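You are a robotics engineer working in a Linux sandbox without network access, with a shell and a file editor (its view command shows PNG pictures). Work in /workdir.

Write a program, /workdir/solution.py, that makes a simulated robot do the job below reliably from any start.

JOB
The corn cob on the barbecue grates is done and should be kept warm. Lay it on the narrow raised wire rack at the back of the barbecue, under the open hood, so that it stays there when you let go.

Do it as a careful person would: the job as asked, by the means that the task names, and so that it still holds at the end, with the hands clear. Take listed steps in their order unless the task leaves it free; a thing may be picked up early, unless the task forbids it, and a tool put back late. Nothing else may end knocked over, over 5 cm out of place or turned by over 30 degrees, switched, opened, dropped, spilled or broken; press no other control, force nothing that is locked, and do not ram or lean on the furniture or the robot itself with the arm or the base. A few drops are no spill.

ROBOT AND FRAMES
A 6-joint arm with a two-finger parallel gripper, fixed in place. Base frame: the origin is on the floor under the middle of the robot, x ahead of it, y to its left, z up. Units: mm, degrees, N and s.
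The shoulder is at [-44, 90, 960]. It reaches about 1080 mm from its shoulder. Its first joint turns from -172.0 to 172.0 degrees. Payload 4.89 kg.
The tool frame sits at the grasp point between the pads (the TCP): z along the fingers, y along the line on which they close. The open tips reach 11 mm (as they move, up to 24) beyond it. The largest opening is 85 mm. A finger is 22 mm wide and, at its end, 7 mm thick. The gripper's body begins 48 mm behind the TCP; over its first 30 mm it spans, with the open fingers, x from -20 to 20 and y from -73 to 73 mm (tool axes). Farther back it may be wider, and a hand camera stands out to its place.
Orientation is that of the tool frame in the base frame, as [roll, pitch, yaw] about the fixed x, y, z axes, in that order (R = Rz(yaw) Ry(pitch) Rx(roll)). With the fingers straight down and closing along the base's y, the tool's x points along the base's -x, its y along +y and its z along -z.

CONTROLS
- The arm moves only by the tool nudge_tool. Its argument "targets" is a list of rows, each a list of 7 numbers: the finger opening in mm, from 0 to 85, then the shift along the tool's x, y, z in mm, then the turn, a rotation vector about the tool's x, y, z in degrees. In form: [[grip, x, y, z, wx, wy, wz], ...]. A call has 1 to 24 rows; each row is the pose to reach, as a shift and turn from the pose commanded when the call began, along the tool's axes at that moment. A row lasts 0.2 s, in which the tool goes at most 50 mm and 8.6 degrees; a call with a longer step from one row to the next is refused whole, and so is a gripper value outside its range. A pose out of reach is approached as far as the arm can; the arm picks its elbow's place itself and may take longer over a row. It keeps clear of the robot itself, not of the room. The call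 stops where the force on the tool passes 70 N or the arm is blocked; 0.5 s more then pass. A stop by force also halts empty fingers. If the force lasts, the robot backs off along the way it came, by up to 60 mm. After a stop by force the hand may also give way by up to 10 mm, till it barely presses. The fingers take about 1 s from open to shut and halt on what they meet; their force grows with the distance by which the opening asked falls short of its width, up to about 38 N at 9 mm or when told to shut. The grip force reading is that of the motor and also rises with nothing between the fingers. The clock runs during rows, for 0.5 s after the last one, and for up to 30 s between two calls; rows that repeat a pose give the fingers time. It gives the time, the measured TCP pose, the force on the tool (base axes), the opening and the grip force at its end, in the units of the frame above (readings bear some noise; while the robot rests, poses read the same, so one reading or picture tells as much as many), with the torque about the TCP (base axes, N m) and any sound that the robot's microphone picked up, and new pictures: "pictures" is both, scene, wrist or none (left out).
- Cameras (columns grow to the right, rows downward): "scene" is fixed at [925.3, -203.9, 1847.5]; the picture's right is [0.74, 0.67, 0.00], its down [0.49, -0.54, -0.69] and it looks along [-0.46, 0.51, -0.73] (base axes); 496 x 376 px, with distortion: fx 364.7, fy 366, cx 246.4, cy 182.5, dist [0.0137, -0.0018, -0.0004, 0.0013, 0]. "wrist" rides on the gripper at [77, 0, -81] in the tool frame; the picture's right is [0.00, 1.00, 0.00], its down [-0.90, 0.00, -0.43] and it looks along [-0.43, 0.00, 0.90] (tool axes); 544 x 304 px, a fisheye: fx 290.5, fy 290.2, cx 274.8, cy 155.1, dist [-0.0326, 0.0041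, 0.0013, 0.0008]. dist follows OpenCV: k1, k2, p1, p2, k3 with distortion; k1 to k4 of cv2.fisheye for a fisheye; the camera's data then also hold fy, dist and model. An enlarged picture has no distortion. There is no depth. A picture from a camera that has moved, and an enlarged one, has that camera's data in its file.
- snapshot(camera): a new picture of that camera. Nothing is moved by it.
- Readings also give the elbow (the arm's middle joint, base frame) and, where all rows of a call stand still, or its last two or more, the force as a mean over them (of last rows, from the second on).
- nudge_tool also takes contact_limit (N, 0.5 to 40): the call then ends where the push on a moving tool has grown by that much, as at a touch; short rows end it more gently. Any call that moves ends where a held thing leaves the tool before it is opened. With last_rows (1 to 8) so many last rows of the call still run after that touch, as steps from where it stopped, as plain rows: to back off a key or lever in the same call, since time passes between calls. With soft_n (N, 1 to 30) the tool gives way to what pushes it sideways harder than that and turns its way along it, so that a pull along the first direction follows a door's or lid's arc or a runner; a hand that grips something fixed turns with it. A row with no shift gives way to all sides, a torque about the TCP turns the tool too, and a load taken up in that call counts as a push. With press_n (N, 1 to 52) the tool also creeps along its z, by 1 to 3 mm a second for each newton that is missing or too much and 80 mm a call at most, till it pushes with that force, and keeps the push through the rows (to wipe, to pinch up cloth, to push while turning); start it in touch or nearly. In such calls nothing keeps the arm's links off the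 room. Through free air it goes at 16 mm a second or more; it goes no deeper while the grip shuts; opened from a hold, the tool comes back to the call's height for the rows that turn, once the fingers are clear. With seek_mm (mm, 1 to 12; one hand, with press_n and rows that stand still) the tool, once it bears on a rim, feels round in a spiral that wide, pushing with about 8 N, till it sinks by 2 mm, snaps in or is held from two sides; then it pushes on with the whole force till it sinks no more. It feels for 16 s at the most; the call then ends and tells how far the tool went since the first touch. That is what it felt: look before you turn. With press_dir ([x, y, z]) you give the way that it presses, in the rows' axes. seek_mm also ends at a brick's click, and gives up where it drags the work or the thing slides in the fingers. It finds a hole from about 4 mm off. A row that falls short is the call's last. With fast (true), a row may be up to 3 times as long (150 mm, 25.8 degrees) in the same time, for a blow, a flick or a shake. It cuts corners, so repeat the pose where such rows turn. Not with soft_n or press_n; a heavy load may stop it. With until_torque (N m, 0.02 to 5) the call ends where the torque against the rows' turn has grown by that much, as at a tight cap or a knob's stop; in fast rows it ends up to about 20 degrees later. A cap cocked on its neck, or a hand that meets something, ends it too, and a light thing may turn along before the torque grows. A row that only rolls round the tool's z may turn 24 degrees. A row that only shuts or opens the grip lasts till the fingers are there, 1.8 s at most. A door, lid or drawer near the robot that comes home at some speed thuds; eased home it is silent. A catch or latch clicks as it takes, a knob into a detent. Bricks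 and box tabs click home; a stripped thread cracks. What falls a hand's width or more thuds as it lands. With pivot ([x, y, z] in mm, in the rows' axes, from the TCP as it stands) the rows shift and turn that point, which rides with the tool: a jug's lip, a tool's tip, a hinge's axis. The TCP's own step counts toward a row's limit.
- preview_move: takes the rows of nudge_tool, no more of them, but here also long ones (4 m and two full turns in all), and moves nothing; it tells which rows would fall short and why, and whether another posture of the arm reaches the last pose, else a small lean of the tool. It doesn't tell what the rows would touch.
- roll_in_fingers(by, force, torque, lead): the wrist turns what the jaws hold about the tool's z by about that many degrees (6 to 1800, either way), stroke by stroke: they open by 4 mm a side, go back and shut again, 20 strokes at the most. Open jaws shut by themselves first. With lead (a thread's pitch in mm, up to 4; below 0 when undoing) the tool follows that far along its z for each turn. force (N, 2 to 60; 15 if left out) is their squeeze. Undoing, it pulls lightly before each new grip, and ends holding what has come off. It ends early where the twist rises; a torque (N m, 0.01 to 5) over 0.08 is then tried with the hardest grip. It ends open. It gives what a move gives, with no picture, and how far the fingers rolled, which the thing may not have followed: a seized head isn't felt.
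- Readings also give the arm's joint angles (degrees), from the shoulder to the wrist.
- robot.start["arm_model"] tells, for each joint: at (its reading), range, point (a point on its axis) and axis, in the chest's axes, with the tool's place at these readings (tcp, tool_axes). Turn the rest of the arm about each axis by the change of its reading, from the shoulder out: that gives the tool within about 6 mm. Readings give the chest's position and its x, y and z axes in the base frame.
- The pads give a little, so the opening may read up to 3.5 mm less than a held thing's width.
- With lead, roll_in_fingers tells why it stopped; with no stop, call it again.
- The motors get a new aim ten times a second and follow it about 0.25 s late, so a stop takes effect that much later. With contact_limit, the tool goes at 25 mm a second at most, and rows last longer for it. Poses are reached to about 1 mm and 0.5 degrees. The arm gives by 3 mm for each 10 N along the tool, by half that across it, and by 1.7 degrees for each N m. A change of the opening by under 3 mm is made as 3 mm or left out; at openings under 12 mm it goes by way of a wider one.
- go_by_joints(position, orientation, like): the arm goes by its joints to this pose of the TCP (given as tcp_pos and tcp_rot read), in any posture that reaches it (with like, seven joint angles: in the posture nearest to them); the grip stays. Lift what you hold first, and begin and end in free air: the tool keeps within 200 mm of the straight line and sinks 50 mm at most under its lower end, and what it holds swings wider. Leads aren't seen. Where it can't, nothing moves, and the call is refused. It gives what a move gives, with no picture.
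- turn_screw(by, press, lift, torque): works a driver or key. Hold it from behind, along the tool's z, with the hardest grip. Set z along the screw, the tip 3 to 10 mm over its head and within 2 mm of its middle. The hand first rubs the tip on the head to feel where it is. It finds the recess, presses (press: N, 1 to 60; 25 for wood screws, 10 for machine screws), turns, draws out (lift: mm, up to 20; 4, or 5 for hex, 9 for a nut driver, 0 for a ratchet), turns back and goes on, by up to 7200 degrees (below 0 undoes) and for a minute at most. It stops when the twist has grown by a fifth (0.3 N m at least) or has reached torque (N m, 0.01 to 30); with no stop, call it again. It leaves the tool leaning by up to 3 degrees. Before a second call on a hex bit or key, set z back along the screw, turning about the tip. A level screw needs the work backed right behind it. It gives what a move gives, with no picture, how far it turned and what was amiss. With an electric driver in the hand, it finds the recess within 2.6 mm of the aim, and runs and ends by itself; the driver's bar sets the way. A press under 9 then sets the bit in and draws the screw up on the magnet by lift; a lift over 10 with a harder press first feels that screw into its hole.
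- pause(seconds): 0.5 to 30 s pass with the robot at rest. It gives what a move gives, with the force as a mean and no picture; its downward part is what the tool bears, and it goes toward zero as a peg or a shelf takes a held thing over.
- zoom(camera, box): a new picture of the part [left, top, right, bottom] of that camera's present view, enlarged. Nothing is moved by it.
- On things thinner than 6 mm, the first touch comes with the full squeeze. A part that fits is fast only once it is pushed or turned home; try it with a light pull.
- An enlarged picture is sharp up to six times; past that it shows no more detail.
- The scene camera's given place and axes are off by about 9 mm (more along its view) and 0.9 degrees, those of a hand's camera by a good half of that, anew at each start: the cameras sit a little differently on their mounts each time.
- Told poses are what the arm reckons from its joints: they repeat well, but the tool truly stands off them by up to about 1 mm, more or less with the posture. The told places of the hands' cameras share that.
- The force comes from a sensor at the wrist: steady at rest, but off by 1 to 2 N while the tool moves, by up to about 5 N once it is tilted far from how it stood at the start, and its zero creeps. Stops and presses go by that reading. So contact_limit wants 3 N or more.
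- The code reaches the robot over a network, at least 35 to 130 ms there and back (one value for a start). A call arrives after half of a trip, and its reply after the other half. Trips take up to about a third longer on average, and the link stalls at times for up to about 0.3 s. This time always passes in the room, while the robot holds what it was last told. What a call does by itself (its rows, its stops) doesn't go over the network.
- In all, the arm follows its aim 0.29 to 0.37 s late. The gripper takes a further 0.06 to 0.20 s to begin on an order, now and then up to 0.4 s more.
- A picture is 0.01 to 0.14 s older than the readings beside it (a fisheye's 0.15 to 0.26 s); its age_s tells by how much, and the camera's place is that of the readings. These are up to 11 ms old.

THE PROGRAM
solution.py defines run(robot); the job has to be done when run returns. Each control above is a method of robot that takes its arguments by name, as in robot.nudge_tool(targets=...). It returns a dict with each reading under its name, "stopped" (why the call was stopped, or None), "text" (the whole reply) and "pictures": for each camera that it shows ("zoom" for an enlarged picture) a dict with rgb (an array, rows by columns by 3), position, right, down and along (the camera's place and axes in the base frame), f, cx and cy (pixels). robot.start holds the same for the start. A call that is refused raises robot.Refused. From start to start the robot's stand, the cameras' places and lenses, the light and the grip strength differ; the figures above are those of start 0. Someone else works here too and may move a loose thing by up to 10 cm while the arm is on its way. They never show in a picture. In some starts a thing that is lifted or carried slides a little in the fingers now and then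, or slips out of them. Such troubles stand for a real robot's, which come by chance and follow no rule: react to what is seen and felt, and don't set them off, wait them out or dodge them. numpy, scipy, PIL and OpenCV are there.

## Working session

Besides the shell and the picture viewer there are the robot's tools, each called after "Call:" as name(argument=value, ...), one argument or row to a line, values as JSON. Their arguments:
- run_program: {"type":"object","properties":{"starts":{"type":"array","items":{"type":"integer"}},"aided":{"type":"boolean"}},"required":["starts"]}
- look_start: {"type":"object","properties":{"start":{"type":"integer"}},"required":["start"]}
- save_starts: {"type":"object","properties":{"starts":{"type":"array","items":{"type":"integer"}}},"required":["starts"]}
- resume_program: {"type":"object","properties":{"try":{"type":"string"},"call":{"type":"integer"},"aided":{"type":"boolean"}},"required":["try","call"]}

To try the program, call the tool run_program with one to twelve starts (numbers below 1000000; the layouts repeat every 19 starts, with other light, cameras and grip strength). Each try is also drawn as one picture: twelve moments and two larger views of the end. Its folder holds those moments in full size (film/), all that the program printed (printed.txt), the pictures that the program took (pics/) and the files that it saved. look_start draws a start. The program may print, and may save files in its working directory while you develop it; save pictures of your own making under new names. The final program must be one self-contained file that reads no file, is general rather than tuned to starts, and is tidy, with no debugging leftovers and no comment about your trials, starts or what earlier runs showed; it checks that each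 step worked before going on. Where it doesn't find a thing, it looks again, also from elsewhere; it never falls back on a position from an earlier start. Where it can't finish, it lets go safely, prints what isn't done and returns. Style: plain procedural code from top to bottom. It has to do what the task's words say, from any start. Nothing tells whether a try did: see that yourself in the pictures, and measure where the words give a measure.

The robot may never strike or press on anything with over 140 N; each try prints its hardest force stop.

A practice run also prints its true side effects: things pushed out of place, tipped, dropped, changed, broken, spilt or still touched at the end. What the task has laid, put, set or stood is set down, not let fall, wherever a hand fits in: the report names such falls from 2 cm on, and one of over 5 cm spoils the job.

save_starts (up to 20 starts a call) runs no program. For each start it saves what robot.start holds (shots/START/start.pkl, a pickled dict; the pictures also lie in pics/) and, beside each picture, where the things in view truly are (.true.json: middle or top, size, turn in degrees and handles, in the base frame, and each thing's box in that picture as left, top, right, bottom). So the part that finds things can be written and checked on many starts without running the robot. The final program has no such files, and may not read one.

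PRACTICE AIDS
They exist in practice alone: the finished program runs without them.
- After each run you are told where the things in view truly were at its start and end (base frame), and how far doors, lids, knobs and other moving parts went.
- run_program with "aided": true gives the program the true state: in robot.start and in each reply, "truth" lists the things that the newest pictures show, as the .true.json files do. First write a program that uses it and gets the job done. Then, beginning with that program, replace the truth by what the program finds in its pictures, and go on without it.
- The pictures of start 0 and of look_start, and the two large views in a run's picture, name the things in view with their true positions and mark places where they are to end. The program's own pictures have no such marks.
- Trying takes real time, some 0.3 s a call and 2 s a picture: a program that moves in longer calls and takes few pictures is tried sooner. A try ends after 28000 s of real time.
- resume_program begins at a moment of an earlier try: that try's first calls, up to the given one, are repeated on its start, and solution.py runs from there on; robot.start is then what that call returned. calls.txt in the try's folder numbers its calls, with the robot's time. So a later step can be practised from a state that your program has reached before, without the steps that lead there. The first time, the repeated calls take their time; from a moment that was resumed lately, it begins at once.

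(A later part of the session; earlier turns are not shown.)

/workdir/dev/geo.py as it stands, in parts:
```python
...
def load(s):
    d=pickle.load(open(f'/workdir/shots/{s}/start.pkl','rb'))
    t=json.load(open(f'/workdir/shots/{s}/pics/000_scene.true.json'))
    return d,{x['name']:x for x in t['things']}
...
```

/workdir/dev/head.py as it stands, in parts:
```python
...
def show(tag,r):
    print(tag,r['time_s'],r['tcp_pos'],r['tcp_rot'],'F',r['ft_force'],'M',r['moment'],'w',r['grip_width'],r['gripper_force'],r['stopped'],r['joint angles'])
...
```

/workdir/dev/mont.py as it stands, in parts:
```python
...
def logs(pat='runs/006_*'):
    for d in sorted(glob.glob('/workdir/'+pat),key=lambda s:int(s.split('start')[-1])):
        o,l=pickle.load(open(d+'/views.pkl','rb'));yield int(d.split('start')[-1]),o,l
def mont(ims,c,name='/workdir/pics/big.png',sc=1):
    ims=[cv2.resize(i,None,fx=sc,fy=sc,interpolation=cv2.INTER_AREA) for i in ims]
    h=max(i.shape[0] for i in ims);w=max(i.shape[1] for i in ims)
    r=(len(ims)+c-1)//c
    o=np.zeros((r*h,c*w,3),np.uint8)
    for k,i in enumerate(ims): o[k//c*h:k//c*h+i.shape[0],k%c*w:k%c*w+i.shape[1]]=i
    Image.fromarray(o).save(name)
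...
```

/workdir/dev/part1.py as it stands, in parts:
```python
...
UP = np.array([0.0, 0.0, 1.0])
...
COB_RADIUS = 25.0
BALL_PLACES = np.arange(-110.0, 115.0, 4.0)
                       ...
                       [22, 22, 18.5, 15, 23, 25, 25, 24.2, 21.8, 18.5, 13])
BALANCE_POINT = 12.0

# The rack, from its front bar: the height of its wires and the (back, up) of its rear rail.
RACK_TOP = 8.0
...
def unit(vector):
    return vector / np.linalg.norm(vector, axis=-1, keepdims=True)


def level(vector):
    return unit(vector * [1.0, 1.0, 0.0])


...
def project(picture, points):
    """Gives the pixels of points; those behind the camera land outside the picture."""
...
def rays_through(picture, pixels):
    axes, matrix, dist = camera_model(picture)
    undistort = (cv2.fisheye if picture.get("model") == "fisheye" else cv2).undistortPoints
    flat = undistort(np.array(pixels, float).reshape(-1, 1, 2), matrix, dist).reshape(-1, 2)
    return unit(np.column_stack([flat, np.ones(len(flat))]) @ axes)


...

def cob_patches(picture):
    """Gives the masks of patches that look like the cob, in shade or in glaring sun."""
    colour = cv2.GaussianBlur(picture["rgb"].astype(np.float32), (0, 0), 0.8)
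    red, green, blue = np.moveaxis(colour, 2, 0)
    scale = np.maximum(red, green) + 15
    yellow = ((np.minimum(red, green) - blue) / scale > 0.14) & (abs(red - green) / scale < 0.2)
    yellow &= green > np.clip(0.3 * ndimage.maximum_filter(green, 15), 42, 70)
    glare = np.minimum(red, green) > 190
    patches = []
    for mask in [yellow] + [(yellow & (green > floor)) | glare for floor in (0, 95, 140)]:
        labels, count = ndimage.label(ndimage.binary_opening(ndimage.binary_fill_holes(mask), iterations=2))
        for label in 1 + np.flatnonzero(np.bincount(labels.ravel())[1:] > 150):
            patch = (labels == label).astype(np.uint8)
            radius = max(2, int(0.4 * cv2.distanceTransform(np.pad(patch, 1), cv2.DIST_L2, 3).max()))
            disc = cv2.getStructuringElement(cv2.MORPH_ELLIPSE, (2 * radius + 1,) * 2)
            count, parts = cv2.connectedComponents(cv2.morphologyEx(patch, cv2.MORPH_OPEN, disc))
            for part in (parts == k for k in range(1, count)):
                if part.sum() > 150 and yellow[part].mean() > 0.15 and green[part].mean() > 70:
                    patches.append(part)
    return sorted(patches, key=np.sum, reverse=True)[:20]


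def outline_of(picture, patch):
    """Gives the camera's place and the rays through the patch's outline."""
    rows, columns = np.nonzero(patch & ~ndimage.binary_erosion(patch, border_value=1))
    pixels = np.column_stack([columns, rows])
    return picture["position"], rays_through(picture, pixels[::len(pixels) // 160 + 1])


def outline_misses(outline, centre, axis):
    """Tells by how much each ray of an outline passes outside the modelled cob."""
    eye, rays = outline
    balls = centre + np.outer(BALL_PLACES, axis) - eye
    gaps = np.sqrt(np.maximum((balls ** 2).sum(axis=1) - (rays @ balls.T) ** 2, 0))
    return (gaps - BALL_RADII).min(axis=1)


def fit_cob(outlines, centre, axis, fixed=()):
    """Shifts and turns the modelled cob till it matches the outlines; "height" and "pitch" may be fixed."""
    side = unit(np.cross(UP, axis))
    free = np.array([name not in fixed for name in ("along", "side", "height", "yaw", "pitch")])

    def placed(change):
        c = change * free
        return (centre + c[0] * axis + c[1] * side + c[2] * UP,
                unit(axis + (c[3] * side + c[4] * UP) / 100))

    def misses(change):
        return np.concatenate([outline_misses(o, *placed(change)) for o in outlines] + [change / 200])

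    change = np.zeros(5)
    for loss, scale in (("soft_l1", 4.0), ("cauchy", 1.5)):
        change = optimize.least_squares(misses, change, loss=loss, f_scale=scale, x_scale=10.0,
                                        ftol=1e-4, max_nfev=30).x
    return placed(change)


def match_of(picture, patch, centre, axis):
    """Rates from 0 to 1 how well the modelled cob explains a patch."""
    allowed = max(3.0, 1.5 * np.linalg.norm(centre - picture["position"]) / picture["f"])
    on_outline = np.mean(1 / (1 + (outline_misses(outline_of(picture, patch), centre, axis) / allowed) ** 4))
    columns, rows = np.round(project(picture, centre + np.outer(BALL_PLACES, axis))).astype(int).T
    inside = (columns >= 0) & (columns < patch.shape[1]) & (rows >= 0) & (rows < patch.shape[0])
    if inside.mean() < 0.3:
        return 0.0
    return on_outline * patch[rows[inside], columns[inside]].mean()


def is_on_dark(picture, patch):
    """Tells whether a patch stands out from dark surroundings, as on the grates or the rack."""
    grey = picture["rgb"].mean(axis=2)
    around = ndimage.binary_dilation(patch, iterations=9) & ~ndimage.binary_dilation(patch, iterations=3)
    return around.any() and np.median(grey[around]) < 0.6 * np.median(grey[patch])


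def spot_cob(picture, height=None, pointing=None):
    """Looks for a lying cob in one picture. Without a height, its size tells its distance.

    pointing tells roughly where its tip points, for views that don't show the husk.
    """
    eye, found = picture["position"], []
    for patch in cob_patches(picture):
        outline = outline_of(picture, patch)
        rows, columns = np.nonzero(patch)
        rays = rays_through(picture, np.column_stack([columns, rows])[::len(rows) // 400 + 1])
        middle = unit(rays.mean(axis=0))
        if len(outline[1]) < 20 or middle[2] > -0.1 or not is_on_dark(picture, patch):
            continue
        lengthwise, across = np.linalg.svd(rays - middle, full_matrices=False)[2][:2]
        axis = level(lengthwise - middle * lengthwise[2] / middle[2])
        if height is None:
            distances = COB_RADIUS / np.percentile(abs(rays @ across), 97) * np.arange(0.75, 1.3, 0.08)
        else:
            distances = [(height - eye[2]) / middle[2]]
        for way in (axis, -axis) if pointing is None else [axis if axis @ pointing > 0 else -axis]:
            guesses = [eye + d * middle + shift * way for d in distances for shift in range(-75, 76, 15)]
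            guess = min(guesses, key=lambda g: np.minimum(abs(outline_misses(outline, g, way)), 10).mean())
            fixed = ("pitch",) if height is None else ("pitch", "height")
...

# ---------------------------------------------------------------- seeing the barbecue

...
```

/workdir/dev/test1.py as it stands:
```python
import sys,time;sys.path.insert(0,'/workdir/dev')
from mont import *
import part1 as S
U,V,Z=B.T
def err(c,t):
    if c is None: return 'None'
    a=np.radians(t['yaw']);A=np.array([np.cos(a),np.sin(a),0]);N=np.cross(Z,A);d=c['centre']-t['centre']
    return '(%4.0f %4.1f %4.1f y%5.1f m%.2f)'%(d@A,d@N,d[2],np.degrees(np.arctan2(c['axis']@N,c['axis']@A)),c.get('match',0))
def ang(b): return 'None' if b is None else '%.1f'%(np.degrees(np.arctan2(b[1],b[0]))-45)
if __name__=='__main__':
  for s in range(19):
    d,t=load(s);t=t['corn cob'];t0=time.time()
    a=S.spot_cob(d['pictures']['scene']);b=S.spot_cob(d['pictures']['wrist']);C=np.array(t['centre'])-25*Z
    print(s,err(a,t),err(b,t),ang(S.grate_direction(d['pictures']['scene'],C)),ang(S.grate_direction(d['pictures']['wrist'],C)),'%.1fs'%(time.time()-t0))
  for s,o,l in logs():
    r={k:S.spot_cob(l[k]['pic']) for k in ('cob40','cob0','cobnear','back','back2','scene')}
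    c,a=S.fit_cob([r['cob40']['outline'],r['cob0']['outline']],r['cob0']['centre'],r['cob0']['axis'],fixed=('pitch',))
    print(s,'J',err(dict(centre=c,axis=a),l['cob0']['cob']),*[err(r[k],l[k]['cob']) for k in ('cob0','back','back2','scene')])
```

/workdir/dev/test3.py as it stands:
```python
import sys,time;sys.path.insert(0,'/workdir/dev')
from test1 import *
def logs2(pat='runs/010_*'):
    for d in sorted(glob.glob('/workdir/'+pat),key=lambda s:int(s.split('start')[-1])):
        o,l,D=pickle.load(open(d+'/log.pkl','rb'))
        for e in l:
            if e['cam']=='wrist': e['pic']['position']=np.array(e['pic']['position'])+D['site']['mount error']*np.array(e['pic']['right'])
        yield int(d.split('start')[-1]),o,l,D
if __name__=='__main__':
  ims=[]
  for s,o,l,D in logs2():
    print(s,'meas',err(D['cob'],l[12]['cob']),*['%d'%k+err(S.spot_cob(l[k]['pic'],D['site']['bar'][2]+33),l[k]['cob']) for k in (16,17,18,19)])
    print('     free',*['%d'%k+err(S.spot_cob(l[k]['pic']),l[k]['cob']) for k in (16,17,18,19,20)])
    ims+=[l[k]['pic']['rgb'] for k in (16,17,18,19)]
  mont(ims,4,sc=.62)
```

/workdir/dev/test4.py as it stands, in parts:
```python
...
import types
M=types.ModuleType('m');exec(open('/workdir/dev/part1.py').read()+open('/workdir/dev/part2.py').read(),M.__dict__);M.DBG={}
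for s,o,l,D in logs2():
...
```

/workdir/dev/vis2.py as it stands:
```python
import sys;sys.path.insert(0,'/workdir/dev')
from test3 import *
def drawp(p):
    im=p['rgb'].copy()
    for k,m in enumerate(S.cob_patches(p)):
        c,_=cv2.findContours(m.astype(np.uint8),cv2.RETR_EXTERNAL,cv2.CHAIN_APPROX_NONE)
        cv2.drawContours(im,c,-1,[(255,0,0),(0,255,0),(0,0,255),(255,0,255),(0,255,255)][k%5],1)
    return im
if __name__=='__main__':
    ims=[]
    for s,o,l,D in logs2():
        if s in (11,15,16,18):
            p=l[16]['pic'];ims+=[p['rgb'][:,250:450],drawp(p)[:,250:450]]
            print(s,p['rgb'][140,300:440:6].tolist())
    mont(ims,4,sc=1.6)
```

View /workdir/pics/big.png

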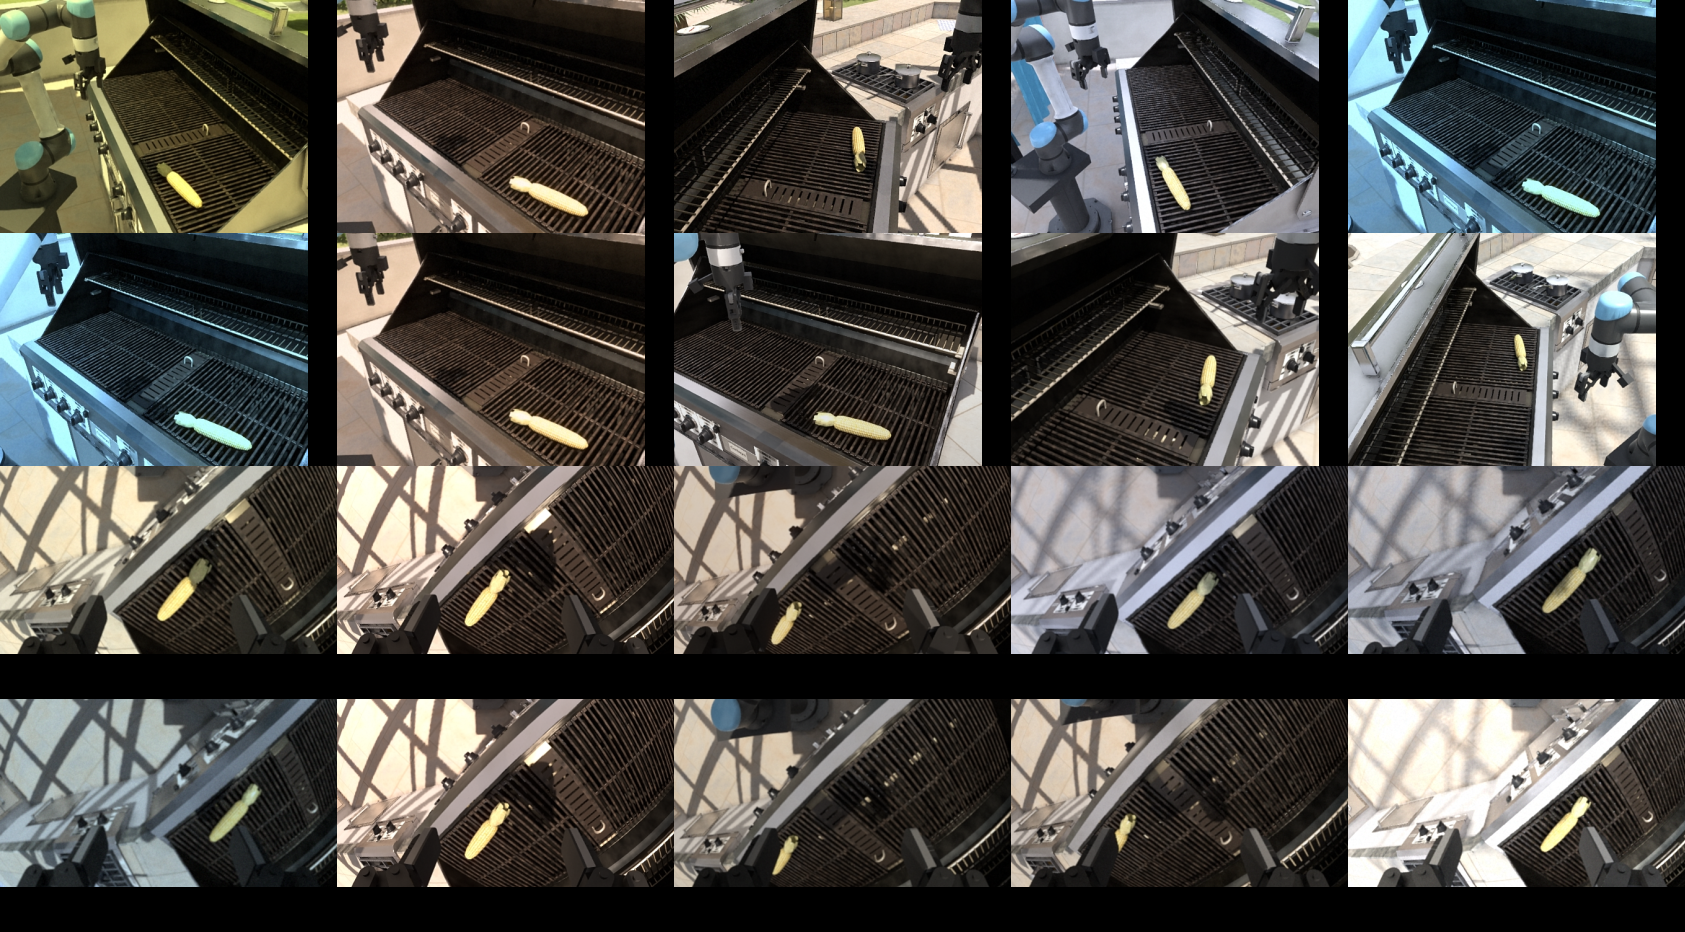

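```bash
cd /workdir; python3 - <<'E'
s=open('/workdir/dev/part1.py').read()
a=s.index('def cob_patches');b=s.index('def outline_of')
s=s[:a]+'''def without_cast(rgb):
    """Smooths a picture and takes out its colour cast, since most of the surroundings are grey."""
    colour = cv2.GaussianBlur(rgb.astype(np.float32), (0, 0), 0.8)
    usable = colour[(colour.min(axis=2) > 20) & (colour.max(axis=2) < 220)]
    if len(usable) < 1000:
        return colour
    return colour / np.median(usable / usable[:, 1:2], axis=0)


def cob_patches(picture):
    """Gives the masks of patches that look like the cob, in shade or in glaring sun."""
    red, green, blue = np.moveaxis(without_cast(picture["rgb"]), 2, 0)
    scale = np.maximum(red, green) + 15
    yellow = ((np.minimum(red, green) - blue) / scale > YT) & (abs(red - green) / scale < 0.2)
    yellow &= green > np.clip(0.3 * ndimage.maximum_filter(green, 15), 42, 70)
    glare = green > 190
    patches = []
    for mask in [yellow] + [(yellow & (green > floor)) | glare for floor in (0, 95, 140)]:
        labels, _ = ndimage.label(ndimage.binary_opening(ndimage.binary_fill_holes(mask), iterations=2))
        for label in 1 + np.flatnonzero(np.bincount(labels.ravel())[1:] > 150):
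            patch = (labels == label).astype(np.uint8)
            radius = max(2, int(0.4 * cv2.distanceTransform(np.pad(patch, 1), cv2.DIST_L2, 3).max()))
            disc = cv2.getStructuringElement(cv2.MORPH_ELLIPSE, (2 * radius + 1,) * 2)
            count, parts = cv2.connectedComponents(cv2.morphologyEx(patch, cv2.MORPH_OPEN, disc))
            for part in (parts == k for k in range(1, count)):
                if part.sum() > 150 and yellow[part].mean() > 0.1 and is_on_dark(green, part):
                    patches.append(part)
    return sorted(patches, key=np.sum, reverse=True)[:24]


'''+s[b:]
s=s.replace("BALANCE_POINT = 12.0\n","BALANCE_POINT = 12.0\nYT = 0.12\n")
a=s.index('def match_of');b=s.index('# ---------------------------------------------------------------- seeing the barbecue')
s=s[:a]+'''def match_of(picture, patch, centre, axis):
    """Rates from 0 to 1 how well the modelled cob explains a patch; both its flanks have to show."""
    eye, rays = outline = outline_of(picture, patch)
    allowed = max(3.0, 1.5 * np.linalg.norm(centre - eye) / picture["f"])
    fits = 1 / (1 + (outline_misses(outline, centre, axis) / allowed) ** 4)
    balls = centre + np.outer(BALL_PLACES, axis)
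    stretches = np.argmax(rays @ unit(balls - eye).T, axis=1) // 5
    on_left = rays @ np.cross(centre - eye, axis) > 0
    flanked = set(stretches[on_left & (fits > 0.5)]) & set(stretches[~on_left & (fits > 0.5)])
    columns, rows = np.round(project(picture, balls)).astype(int).T
    inside = (columns >= 0) & (columns < patch.shape[1]) & (rows >= 0) & (rows < patch.shape[0])
    if len(flanked) < 5 or not inside.any():
        return 0.0
    return fits.mean() * patch[rows[inside], columns[inside]].mean()


def spot_cob(picture, is_possible, height=None, pointing=None):
    """Looks in one picture for a cob that lies at a possible place. Gives the best match, or None.

    Without a height, its size tells its distance. pointing tells roughly where its tip points.
    """
    eye, found = picture["position"], []
    for patch in cob_patches(picture):
        outline = outline_of(picture, patch)
        rows, columns = np.nonzero(patch)
        rays = rays_through(picture, np.column_stack([columns, rows])[::len(rows) // 400 + 1])
        middle = unit(rays.mean(axis=0))
        if len(outline[1]) < 20 or middle[2] > -0.1:
            continue
        lengthwise, across = np.linalg.svd(rays - middle, full_matrices=False)[2][:2]
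        axis = level(lengthwise - middle * lengthwise[2] / middle[2])
        if height is None:
            distances = COB_RADIUS / np.percentile(abs(rays @ across), 97) * np.arange(0.75, 1.3, 0.08)
        else:
            distances = [(height - eye[2]) / middle[2]]
        for way in (axis, -axis) if pointing is None else [axis if axis @ pointing > 0 else -axis]:
            guesses = [eye + d * middle + shift * way for d in distances for shift in range(-75, 76, 15)]
            guess = min(guesses, key=lambda g: np.minimum(abs(outline_misses(outline, g, way)), 10).mean())
            centre, way = fit_cob([outline], guess, way, ("pitch",) if height is None else ("pitch", "height"))
            match = match_of(picture, patch, centre, way)
            if match > 0.6 and is_possible(centre):
                found.append((match * patch.sum() ** 0.25, {"centre": centre, "axis": way, "outline": outline, "match": match}))
    return max(found, key=lambda pair: pair[0])[1] if found else None


'''+s[b:]
s=s.replace('''def cob_patches(picture):''','''def is_on_dark(grey, patch):
    """Tells whether a patch stands out from dark surroundings, as on the grates or the rack."""
    distance = cv2.distanceTransform((~patch).astype(np.uint8), cv2.DIST_L2, 3)
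    around = (distance > 3) & (distance < 9)
    inner = np.median(grey[patch])
    return inner > 60 and around.any() and np.median(grey[around]) < 0.6 * inner


def cob_patches(picture):''')
open('/workdir/dev/part1.py','w').write(s)
E
cat > dev/score.py <<'E'
import sys,os;sys.path.insert(0,'/workdir/dev')
from test3 import *
from multiprocessing import Pool
if os.environ.get('YT'): S.YT=float(os.environ['YT'])
def recast(p,g):
    return dict(p,rgb=np.clip(p['rgb']*np.array(g),0,255).astype(np.uint8))
def ev(a):
    tag,s,p,t,h=a;t0=time.process_time()
    if G: p=recast(p,G)
    an=np.radians(t['yaw']);A=np.array([np.cos(an),np.sin(an),0]);N=np.cross(Z,A)
    c=S.spot_cob(p,lambda c:True,h,A if tag=='near' else None);dt=time.process_time()-t0
    if c is None: return tag,s,None,dt
    d=c['centre']-t['centre']
    return tag,s,(d@A,d@N,d[2],np.degrees(np.arctan2(c['axis']@N,c['axis']@A)),c['match']),dt
G=eval(os.environ.get('G','None'))
J=[]
if 's' in sys.argv[1]:
  for s in sorted(int(x) for x in os.listdir('/workdir/shots')):
    d,t=load(s)
    for k in ('scene','wrist'): J.append(('start_'+k,s,d['pictures'][k],t['corn cob'],None))
if 'w' in sys.argv[1]:
  for s,o,l in logs():
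    for k,tg in (('hover','hover'),('cob40','c40'),('cob0','c0'),('back','sun')): J.append((tg,s,l[k]['pic'],l[k]['cob'],None))
    J.append(('sun_h',s,l['back']['pic'],l['back']['cob'],1205.));J.append(('near',s,l['cobnear']['pic'],l['cobnear']['cob'],960.))
  for s,o,l,D in logs2():
    for k,tg,h in ((11,'c40',None),(12,'c0',None),(13,'near',960.),(16,'sun',None),(16,'sun_h',1205.),(19,'rack',None),(19,'rack_h',1205.),(20,'scene_rack',None)): J.append((tg,s,l[k]['pic'],l[k]['cob'],h))
  for s,o,l,D in logs2('runs/011_*'):
    l=l[-17:]
    for k,tg,h in ((9,'over',None),(10,'c40',None),(11,'c0',None),(12,'near',960.),(13,'sun',None),(14,'sun_h',1205.),(15,'rack',None),(16,'rack_h',1205.)):
        e=l[k-1] ;J.append((tg,s,e['pic'],e['cob'],h))
R=Pool(2).map(ev,J)
for tag in dict.fromkeys(r[0] for r in R):
    rr=[r for r in R if r[0]==tag];ok=[r for r in rr if r[2]];E=np.array([r[2] for r in ok])
    lim=80 if tag.startswith(('start','scene')) else 25
    print(f'{tag:11}',len(rr),'none',[r[1] for r in rr if not r[2]],'med',np.median(abs(E[:,:4]),0).round(1),'minm %.2f'%E[:,4].min(),'t%.1f'%max(r[3] for r in rr),'bad',[(r[1],*[int(x) for x in r[2][:4]]) for r in ok if max(map(abs,r[2][:3]))>lim or abs(r[2][3])>10])
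E
OMP_NUM_THREADS=1 python3 dev/score.py sw
```

```text
start_scene 119 none [0, 8, 11, 2000, 2001, 2002, 2004, 2006, 2007, 2012, 2016, 2029, 2032, 2041, 2044, 2045, 2050, 2053, 2055, 2057, 2063, 2070, 2074, 2080, 2083, 2086, 2090, 2093] med [14.  10.1 17.2  0.5] minm 0.60 t1.2 bad [(3, 133, -33, -80, 1), (12, -666, -166, 475, 82), (2019, 101, 4, -68, 0), (2020, -11, -13, 23, -178), (2023, 113, -20, -104, 0), (2031, 144, -23, -137, 1), (2042, 20, 90, 650, -8), (2054, 34, -2, -8, -179), (2073, -1507, -838, 339, -160), (2092, 99, -22, -79, 0), (2096, 119, -13, -83, 0)]
start_wrist 119 none [3, 606, 1006, 2000, 2011, 2017, 2024, 2043, 2046, 2047, 2062, 2069, 2075, 2077, 2081, 2093] med [13.6  7.5 15.5  0.5] minm 0.61 t0.4 bad [(18, -18, -3, -9, -177), (2012, 12, 25, -56, -175), (2013, 253, 62, -330, -172), (2015, 17, 13, -44, 179), (2034, 86, 95, -102, 0), (2040, 18, 18, -48, -174), (2051, -4, 0, -26, -177), (2056, -35, -20, 33, -179), (2079, 104, 19, -77, 0), (2084, 12, 9, -59, -176), (2087, 1, 4, -17, -179), (2091, 120, 151, -144, -1), (2096, 41, 12, -80, -174)]
hover       12 none [] med [3.6 3.7 4.8 0.2] minm 0.96 t0.3 bad []
c40         26 none [7, 15] med [3.3 2.7 3.2 0.4] minm 0.80 t0.3 bad []
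c0          26 none [] med [2.3 0.9 4.4 0.3] minm 0.97 t0.4 bad []
sun         26 none [1, 2, 3, 4, 5, 6, 8, 9, 12, 14, 16, 4, 5, 7, 11, 15, 16, 17, 18] med [2.7 6.3 3.5 1.8] minm 0.89 t0.3 bad []
sun_h       26 none [1, 2, 3, 4, 5, 6, 8, 9, 12, 14, 16, 4, 5, 7, 11, 15, 16, 17, 18, 101, 202, 303, 404, 606] med [15.6  7.5  0.   2.2] minm 0.82 t0.2 bad []
near        26 none [1, 2, 3, 4, 5, 6, 9, 10, 14, 16, 4, 5, 7, 11, 15, 16, 17, 101, 202, 404, 505, 606] med [1.  1.5 0.  0.3] minm 0.82 t0.3 bad []
rack        14 none [] med [ 3.2 12.   9.9  1.9] minm 0.68 t0.3 bad []
rack_h      14 none [4, 7, 11, 15] med [9.7 2.  0.  2. ] minm 0.61 t0.2 bad [(606, 57, 3, 0, -176)]
scene_rack  8 none [] med [19.5 15.4  3.4  0.7] minm 0.73 t0.4 bad [(11, -1034, 736, -1246, 0)]
over        6 none [101, 303] med [3.7 1.3 4.5 0.3] minm 0.86 t0.4 bad []
```

```bash
cd /workdir; python3 - <<'E'
s=open('/workdir/dev/part1.py').read()
s=s.replace('''    """Gives the camera's place and the rays through the patch's outline."""
    rows, columns = np.nonzero(patch & ~ndimage.binary_erosion(patch, border_value=1))
    pixels = np.column_stack([columns, rows])
    return picture["position"], rays_through(picture, pixels[::len(pixels) // 160 + 1])
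''','''    """Gives the camera's place and the rays through the patch's outline, but for the picture's edge."""
    pixels = cv2.findContours(patch.astype(np.uint8), cv2.RETR_EXTERNAL, cv2.CHAIN_APPROX_NONE)[0][0][:, 0]
    pixels = pixels[::len(pixels) // 200 + 1]
    within = np.all((pixels > 0) & (pixels < np.array(patch.shape[::-1]) - 1), axis=1)
    return picture["position"], rays_through(picture, pixels)[within]
''')
open('/workdir/dev/part1.py','w').write(s)
E
OMP_NUM_THREADS=1 python3 dev/score.py sw
```

```text
start_scene 119 none [2001] med [11.3  8.5 11.7  0.4] minm 0.67 t1.1 bad [(3, 133, -33, -80, 1), (2042, 16, 90, 650, -8), (2096, 119, -13, -83, 0)]
start_wrist 119 none [606, 2017, 2024, 2077] med [13.2  7.4 14.9  0.4] minm 0.67 t0.4 bad [(18, -18, -3, -9, -177), (2012, 12, 25, -56, -175), (2013, 254, 62, -330, -172), (2015, 13, 12, -40, 179), (2034, 86, 95, -102, 0), (2040, 18, 18, -48, -174), (2051, -4, 0, -26, -177), (2084, 12, 9, -59, -176), (2091, 120, 151, -144, -1)]
hover       12 none [] med [3.7 3.7 4.8 0.2] minm 0.96 t0.3 bad []
c40         26 none [] med [3.2 2.7 3.2 0.4] minm 0.95 t0.2 bad []
c0          26 none [] med [2.3 0.9 4.1 0.3] minm 0.97 t0.3 bad []
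sun         26 none [] med [2.1 5.5 4.7 2.3] minm 0.74 t0.3 bad [(16, 28, 1, 8, 179)]
sun_h       26 none [] med [8.6 2.2 0.  2.4] minm 0.65 t0.2 bad [(5, -26, -7, 0, -3)]
near        26 none [7, 15] med [3.6 1.1 0.  0.3] minm 0.66 t0.3 bad []
rack        14 none [] med [ 3.7 12.4  9.6  1.9] minm 0.69 t0.2 bad []
rack_h      14 none [4, 7, 11, 15] med [8.9 1.9 0.  2.3] minm 0.60 t0.2 bad [(404, 50, 1, 0, -174), (606, 57, 3, 0, -176)]
scene_rack  8 none [] med [17.3 13.6  3.4  0.9] minm 0.73 t0.4 bad []
over        6 none [] med [3.7 0.8 3.8 0.3] minm 0.70 t0.3 bad []
```

```bash
cd /workdir; cat > dev/chk.py <<'E'
import sys;sys.path.insert(0,'/workdir/dev')
from vis2 import *
ims=[]
for s,o,l,D in logs2():
    for k in ((13,19) if s in (7,15) else (19,) if s in(4,11) else ()):
        p=l[k]['pic'];ims.append(drawp(p))
        c=cv2.GaussianBlur(p['rgb'].astype(np.float32),(0,0),.8);print(s,k,(c[100,100]/S.without_cast(p['rgb'])[100,100]).round(2))
for s,k in ((2001,'scene'),(2042,'scene'),(2013,'wrist')): ims.append(drawp(load(s)[0]['pictures'][k]))
mont(ims,3,sc=1)
E
python3 dev/chk.py
```

```text
4 19 [1.07 1.   0.92]
7 13 [1.15 1.   0.86]
7 19 [1.17 1.   0.84]
11 19 [1.07 1.   0.88]
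15 13 [1.07 1.   0.93]
15 19 [1.09 1.   0.89]
```

View /workdir/pics/big.png

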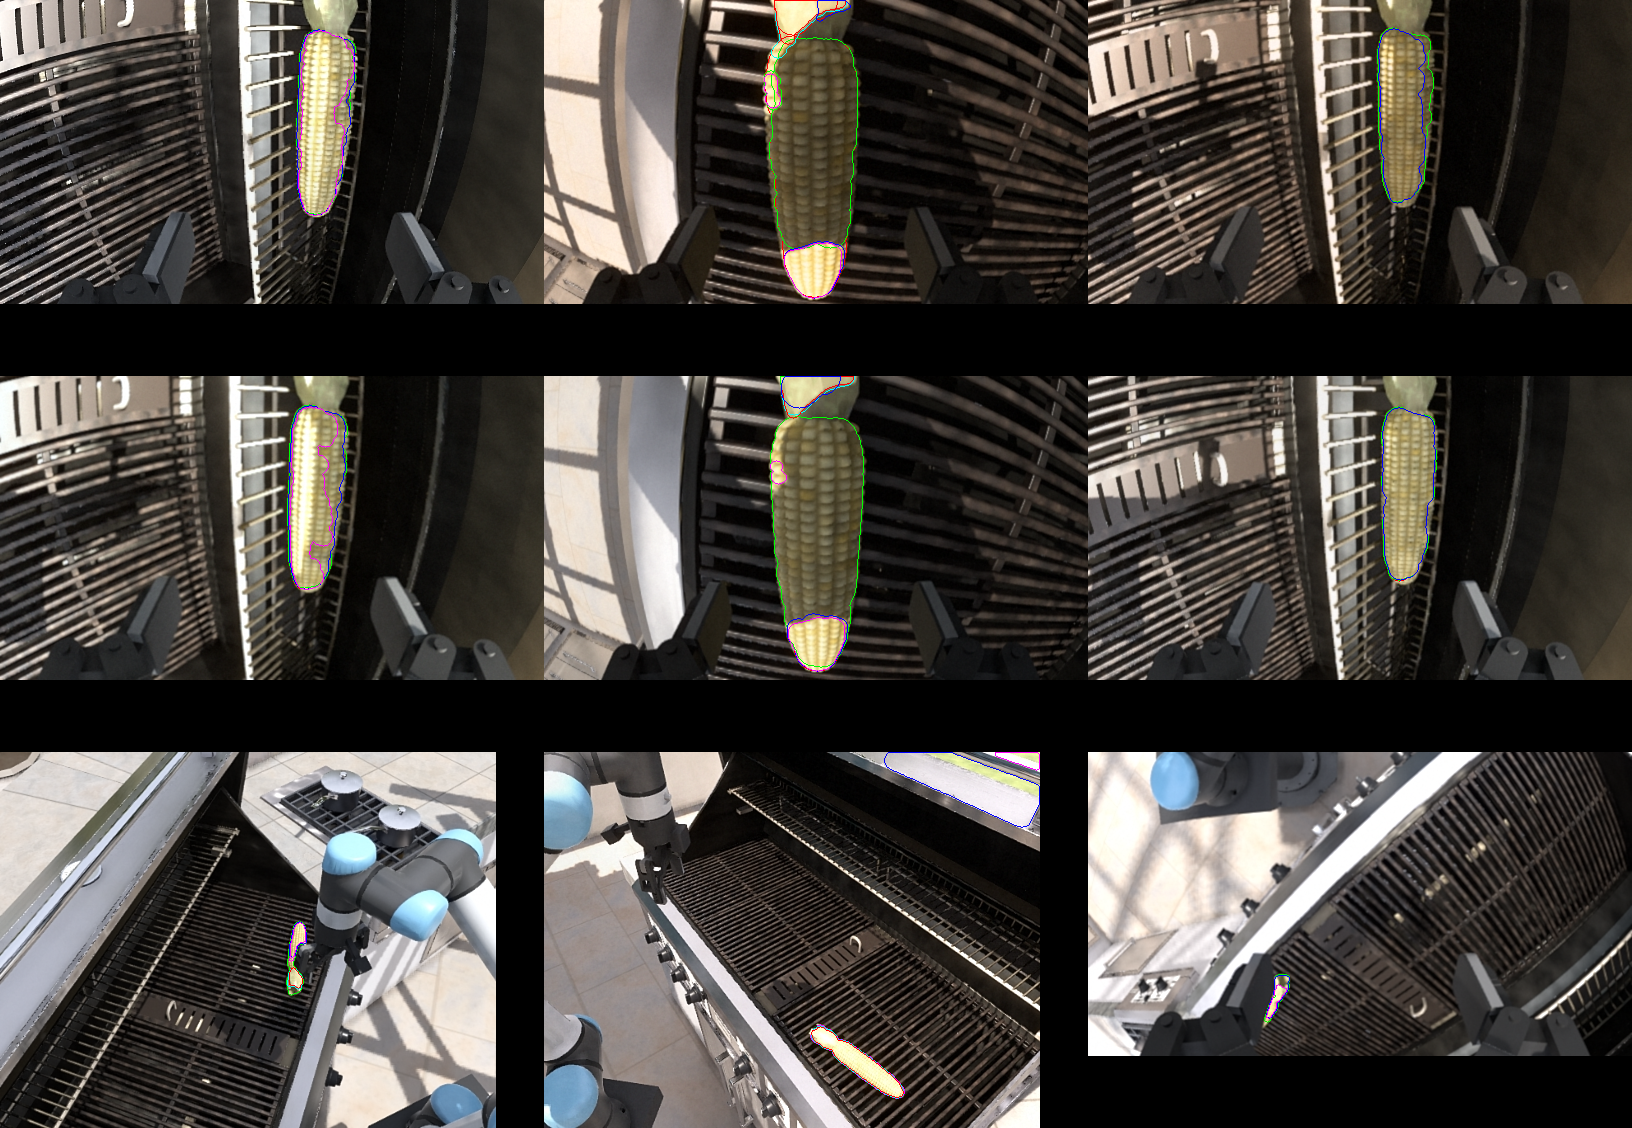

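```bash
cd /workdir; python3 - <<'E'
s=open('/workdir/dev/part1.py').read()
s=s.replace("since most of the surroundings are grey.","since most of the surroundings are a warm grey.")
s=s.replace("return colour / np.median(usable / usable[:, 1:2], axis=0)","return colour * WARM_GREY / np.median(usable / usable[:, 1:2], axis=0)")
s=s.replace("YT = 0.12\n","YT = 0.14\nWARM_GREY = np.array([1.08, 1.0, 0.92], np.float32)\n")
s=s.replace("(abs(red - green) / scale < 0.2)","(abs(red - green) / scale < 0.25)")
s=s.replace("ndimage.maximum_filter(green, 15), 42, 70)","ndimage.maximum_filter(green, 15), 38, 65)")
open('/workdir/dev/part1.py','w').write(s)
E
export OMP_NUM_THREADS=1; for yt in 0.14 0.18; do echo YT $yt; YT=$yt python3 dev/score.py w; done; for g in "[1,1,.66]" "[.7,1,1.2]" "[.6,.6,.6]" "[1.4,1.4,1.4]"; do echo G $g; G=$g YT=0.16 python3 dev/score.py w | grep -v 'none \[\] .*bad \[\]'; done
python3 - <<'E'
import sys,os;sys.path.insert(0,'/workdir/dev')
from geo import *
A=[]
for s in os.listdir('/workdir/shots'):
    d,t=load(s);c=np.array(t['corn cob']['centre']);A.append([*((np.array(d['tcp_pos'])-c)@B),*((np.array([60,0,960])-c)@B)[:2],*d['tcp_rot'][:2],d['joint angles'][-1]])
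A=np.array(A);print(A.min(0).round(),A.max(0).round())
E
```

```text
YT 0.14
hover       12 none [] med [4.3 3.8 3.7 0.2] minm 0.97 t0.3 bad []
c40         26 none [] med [3.  2.6 2.9 0.4] minm 0.96 t0.3 bad []
c0          26 none [] med [2.4 0.9 3.8 0.3] minm 0.98 t0.3 bad []
sun         26 none [] med [2.2 5.  4.2 1.9] minm 0.96 t0.3 bad []
sun_h       26 none [15] med [2.5 2.5 0.  1.3] minm 0.76 t0.3 bad [(5, -26, -7, 0, -4)]
near        26 none [] med [3.  0.8 0.  0.3] minm 0.67 t0.2 bad []
rack        14 none [] med [3.4 4.4 3.7 1.1] minm 0.92 t0.2 bad []
rack_h      14 none [] med [5.3 1.9 0.  1.2] minm 0.83 t0.2 bad []
scene_rack  8 none [] med [13.3 12.9 10.8  1. ] minm 0.76 t0.5 bad [(4, 249, -244, 419, 179)]
over        6 none [] med [5.  1.2 4.7 0.2] minm 0.90 t0.3 bad []
YT 0.18
hover       12 none [] med [4.  3.7 5.  0.2] minm 0.97 t0.3 bad []
c40         26 none [] med [3.  2.8 3.2 0.4] minm 0.96 t0.3 bad []
c0          26 none [] med [2.2 0.9 4.4 0.3] minm 0.98 t0.4 bad []
sun         26 none [] med [2.2 6.3 4.7 1.9] minm 0.93 t0.3 bad []
sun_h       26 none [] med [2.6 2.5 0.  2. ] minm 0.72 t0.2 bad [(5, -25, -7, 0, -3)]
near        26 none [15, 505] med [4.8 0.9 0.  0.3] minm 0.72 t0.3 bad []
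rack        14 none [] med [3.1 9.5 7.6 1.5] minm 0.75 t0.3 bad []
rack_h      14 none [15] med [7.3 1.8 0.  1.5] minm 0.64 t0.2 bad []
scene_rack  8 none [] med [14.1 13.5  9.9  1. ] minm 0.76 t0.5 bad [(4, 249, -244, 419, 179)]
over        6 none [] med [4.2 1.  4.7 0.3] minm 0.87 t0.3 bad []
G [1,1,.66]
sun_h       26 none [15] med [2.7 2.6 0.  1.7] minm 0.75 t0.2 bad [(5, -26, -7, 0, -3)]
scene_rack  8 none [] med [13.3 13.9 10.3  1. ] minm 0.78 t0.4 bad [(4, 258, -254, 425, -179)]
G [.7,1,1.2]
sun_h       26 none [] med [2.7 2.4 0.  1.6] minm 0.67 t0.3 bad [(5, -26, -7, 0, -3)]
rack_h      14 none [15] med [6.3 1.8 0.  1.5] minm 0.69 t0.2 bad []
scene_rack  8 none [] med [15.8 16.   9.6  1.1] minm 0.73 t0.9 bad [(4, 249, -244, 419, 179), (7, 51, -658, 249, -125)]
G [.6,.6,.6]
hover       12 none [10] med [3.6 3.1 5.1 0.2] minm 0.94 t0.1 bad []
c40         26 none [7] med [3.6 2.8 3.8 0.4] minm 0.68 t0.2 bad []
c0          26 none [] med [3.1 1.1 6.1 0.3] minm 0.75 t0.2 bad [(202, -132, 2, -20, 175)]
sun         26 none [1, 2, 3, 4, 5, 6, 8, 9, 10, 12, 14, 16, 5, 11, 15, 16, 18, 101, 202, 404, 505, 606] med [ 256.4 1516.7  606.2   24.9] minm 0.85 t0.2 bad [(4, -258, 1508, -537, -31), (7, -247, 1332, -584, 163), (17, -290, 1525, -628, -16), (303, -254, 1709, -933, -18)]
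G [1.4,1.4,1.4]
sun         26 none [606] med [2.4 4.  3.5 1.7] minm 0.79 t0.2 bad []
sun_h       26 none [] med [2.3 2.8 0.  1.3] minm 0.63 t0.2 bad [(5, -25, -8, 0, -3)]
scene_rack  8 none [] med [11.2 12.3 12.   1.2] minm 0.75 t0.4 bad [(4, 210, -279, 437, 2)]
[-627. -444.  378. -450. -577. -180.   -0.  -45.] [  12.   11.  466. -250. -426.  180.    0.   68.]Traceback (most recent call last):
  File "/workdir/dev/score.py", line 35, in <module>
    print(f'{tag:11}',len(rr),'none',[r[1] for r in rr if not r[2]],'med',np.median(abs(E[:,:4]),0).round(1),'minm %.2f'%E[:,4].min(),'t%.1f'%max(r[3] for r in rr),'bad',[(r[1],*[int(x) for x in r[2][:4]]) for r in ok if max(map(abs,r[2][:3]))>lim or abs(r[2][3])>10])
                                                                                        ~^^^^^^
IndexError: too many indices for array: array is 1-dimensional, but 2 were indexed
```

```bash
cd /workdir; python3 - <<'E'
s=open('/workdir/dev/part1.py').read()
a=s.index('def spot_cob');b=s.index('# ---------------------------------------------------------------- seeing the barbecue')
s=s[:a]+'''def spot_cob(picture, is_possible, pointing=None):
    """Looks in one picture for a cob lying at a possible place. Gives the best match, or None.

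    Its size tells its distance. pointing tells roughly where its tip points, if that is known.
    """
    eye, found = picture["position"], []
    for patch in cob_patches(picture):
        outline = outline_of(picture, patch)
        rows, columns = np.nonzero(patch)
        rays = rays_through(picture, np.column_stack([columns, rows])[::len(rows) // 400 + 1])
        middle = unit(rays.mean(axis=0))
        if len(outline[1]) < 20 or middle[2] > -0.1:
            continue
        lengthwise, across = np.linalg.svd(rays - middle, full_matrices=False)[2][:2]
        axis = level(lengthwise - middle * lengthwise[2] / middle[2])
        distances = COB_RADIUS / np.percentile(abs(rays @ across), 97) * np.arange(0.75, 1.3, 0.08)
        for way in (axis, -axis) if pointing is None else [axis if axis @ pointing > 0 else -axis]:
            guesses = [eye + d * middle + shift * way for d in distances for shift in range(-75, 76, 15)]
            guess = min(guesses, key=lambda g: np.minimum(abs(outline_misses(outline, g, way)), 10).mean())
            centre, way = fit_cob([outline], guess, way)
            match = match_of(picture, patch, centre, way)
            if match > 0.6 and is_possible(centre):
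                found.append({"centre": centre, "axis": way, "outline": outline, "match": match,
                              "rating": match * patch.sum() ** 0.25})
    return max(found, key=lambda cob: cob["rating"], default=None)


def at_height(cob, height):
    """Slides a cob that was seen in one picture along the line of sight to a known height."""
    eye = cob["outline"][0]
    sight = cob["centre"] - eye
    return dict(cob, centre=eye + sight * (height - eye[2]) / sight[2])


'''+s[b:]
a=s.index('def fit_cob');b=s.index('def match_of')
s=s[:a]+'''def fit_cob(outlines, centre, axis):
    """Shifts and turns the modelled cob till it matches the outlines; in one view it stays level."""
    side = unit(np.cross(UP, axis))
    rise = UP * (len(outlines) > 1)

    def placed(change):
        return centre + change[:3], unit(axis + (change[3] * side + change[4] * rise) / 100)

    def misses(change):
        return np.concatenate([outline_misses(o, *placed(change)) for o in outlines] + [change / 200])

    change = np.zeros(5)
    for loss, scale in (("soft_l1", 4.0), ("cauchy", 1.5)):
        change = optimize.least_squares(misses, change, loss=loss, f_scale=scale, x_scale=10.0,
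                                        ftol=1e-4, max_nfev=30).x
    return placed(change)


'''+s[b:]
s=s.replace('''    yellow &= green > np.clip(0.3 * ndimage.maximum_filter(green, 15), 38, 65)
''','''    yellow &= green > np.minimum(0.3 * ndimage.maximum_filter(green, 15), 65)
''').replace('''for mask in [yellow] + [(yellow & (green > floor)) | glare for floor in (0, 95, 140)]:''','''for mask in [yellow & (green > 40)] + [(yellow & (green > dim)) | glare for dim in (27, 42, 65, 95, 140)]:''')
s=s.replace("return inner > 60 and","return inner > 45 and").replace("reverse=True)[:24]","reverse=True)[:30]")
open('/workdir/dev/part1.py','w').write(s)
s=open('/workdir/dev/score.py').read()
s=s.replace("c=S.spot_cob(p,lambda c:True,h,A if tag=='near' else None);","c=S.spot_cob(p,lambda c:(760<c[2]<1200 if tag.startswith('start') else 890<c[2]<1270) and np.linalg.norm(c-S.SHOULDER)<1100,A if tag=='near' else None);c=S.at_height(c,h) if c and h else c;")
s=s.replace("E=np.array([r[2] for r in ok])","E=np.array([r[2] for r in ok] or [[0]*5])")
open('/workdir/dev/score.py','w').write(s)
E
export OMP_NUM_THREADS=1; python3 dev/score.py sw;  for g in "[1,1,.66]" "[.7,1,1.2]" "[.78,.78,.78]" "[1.4,1.4,1.4]"; do echo G $g; G=$g python3 dev/score.py w | grep -v 'none \[\] .*bad \[\]'; done
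```

```text
start_scene 119 none [2001] med [11.7  8.1 14.3  0.5] minm 0.84 t1.3 bad [(3, 102, -25, -55, 1)]
start_wrist 119 none [2013, 2017, 2024, 2077] med [14.4  8.5 16.5  0.5] minm 0.65 t0.5 bad [(18, -18, -3, -9, -177), (606, 137, 43, -171, -175), (2012, -1, 22, -45, -175), (2015, 13, 12, -40, 179), (2034, 86, 95, -102, 0), (2040, 3, 15, -32, -175), (2051, -7, -1, -23, -176), (2078, -26, 6, 8, -177), (2084, 20, 11, -67, -175), (2091, 120, 151, -144, -1)]
hover       12 none [] med [4.1 3.7 4.1 0.2] minm 0.98 t0.3 bad []
c40         26 none [] med [3.1 2.8 3.1 0.4] minm 0.97 t0.2 bad []
c0          26 none [] med [2.4 0.9 3.6 0.3] minm 0.98 t0.3 bad []
sun         26 none [] med [2.2 5.  4.2 1.9] minm 0.97 t0.2 bad []
sun_h       26 none [] med [3.3 3.6 0.  1.8] minm 0.98 t0.3 bad []
near        26 none [] med [1.8 0.7 0.  0.3] minm 0.99 t0.3 bad []
rack        14 none [] med [3.2 4.6 3.3 1.2] minm 0.93 t0.2 bad []
rack_h      14 none [] med [4.4 2.3 0.  1.1] minm 0.93 t0.2 bad []
scene_rack  8 none [] med [16.3 13.2  9.7  0.8] minm 0.72 t0.5 bad []
over        6 none [] med [5.6 1.1 5.8 0.2] minm 0.90 t0.3 bad []
G [1,1,.66]
G [.7,1,1.2]
G [.78,.78,.78]
sun         26 none [5, 8, 12, 14, 5, 7, 15, 18, 202] med [2.8 9.1 6.3 2.1] minm 0.85 t0.2 bad []
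sun_h       26 none [5, 8, 12, 14, 5, 7, 15, 18, 606] med [4.6 3.5 0.  2.1] minm 0.80 t0.2 bad []
rack_h      14 none [101] med [4.7 2.3 0.  1.1] minm 0.92 t0.2 bad []
G [1.4,1.4,1.4]
sun         26 none [] med [2.7 4.6 4.5 1.8] minm 0.67 t0.3 bad [(606, -54, -90, 46, 1)]
```

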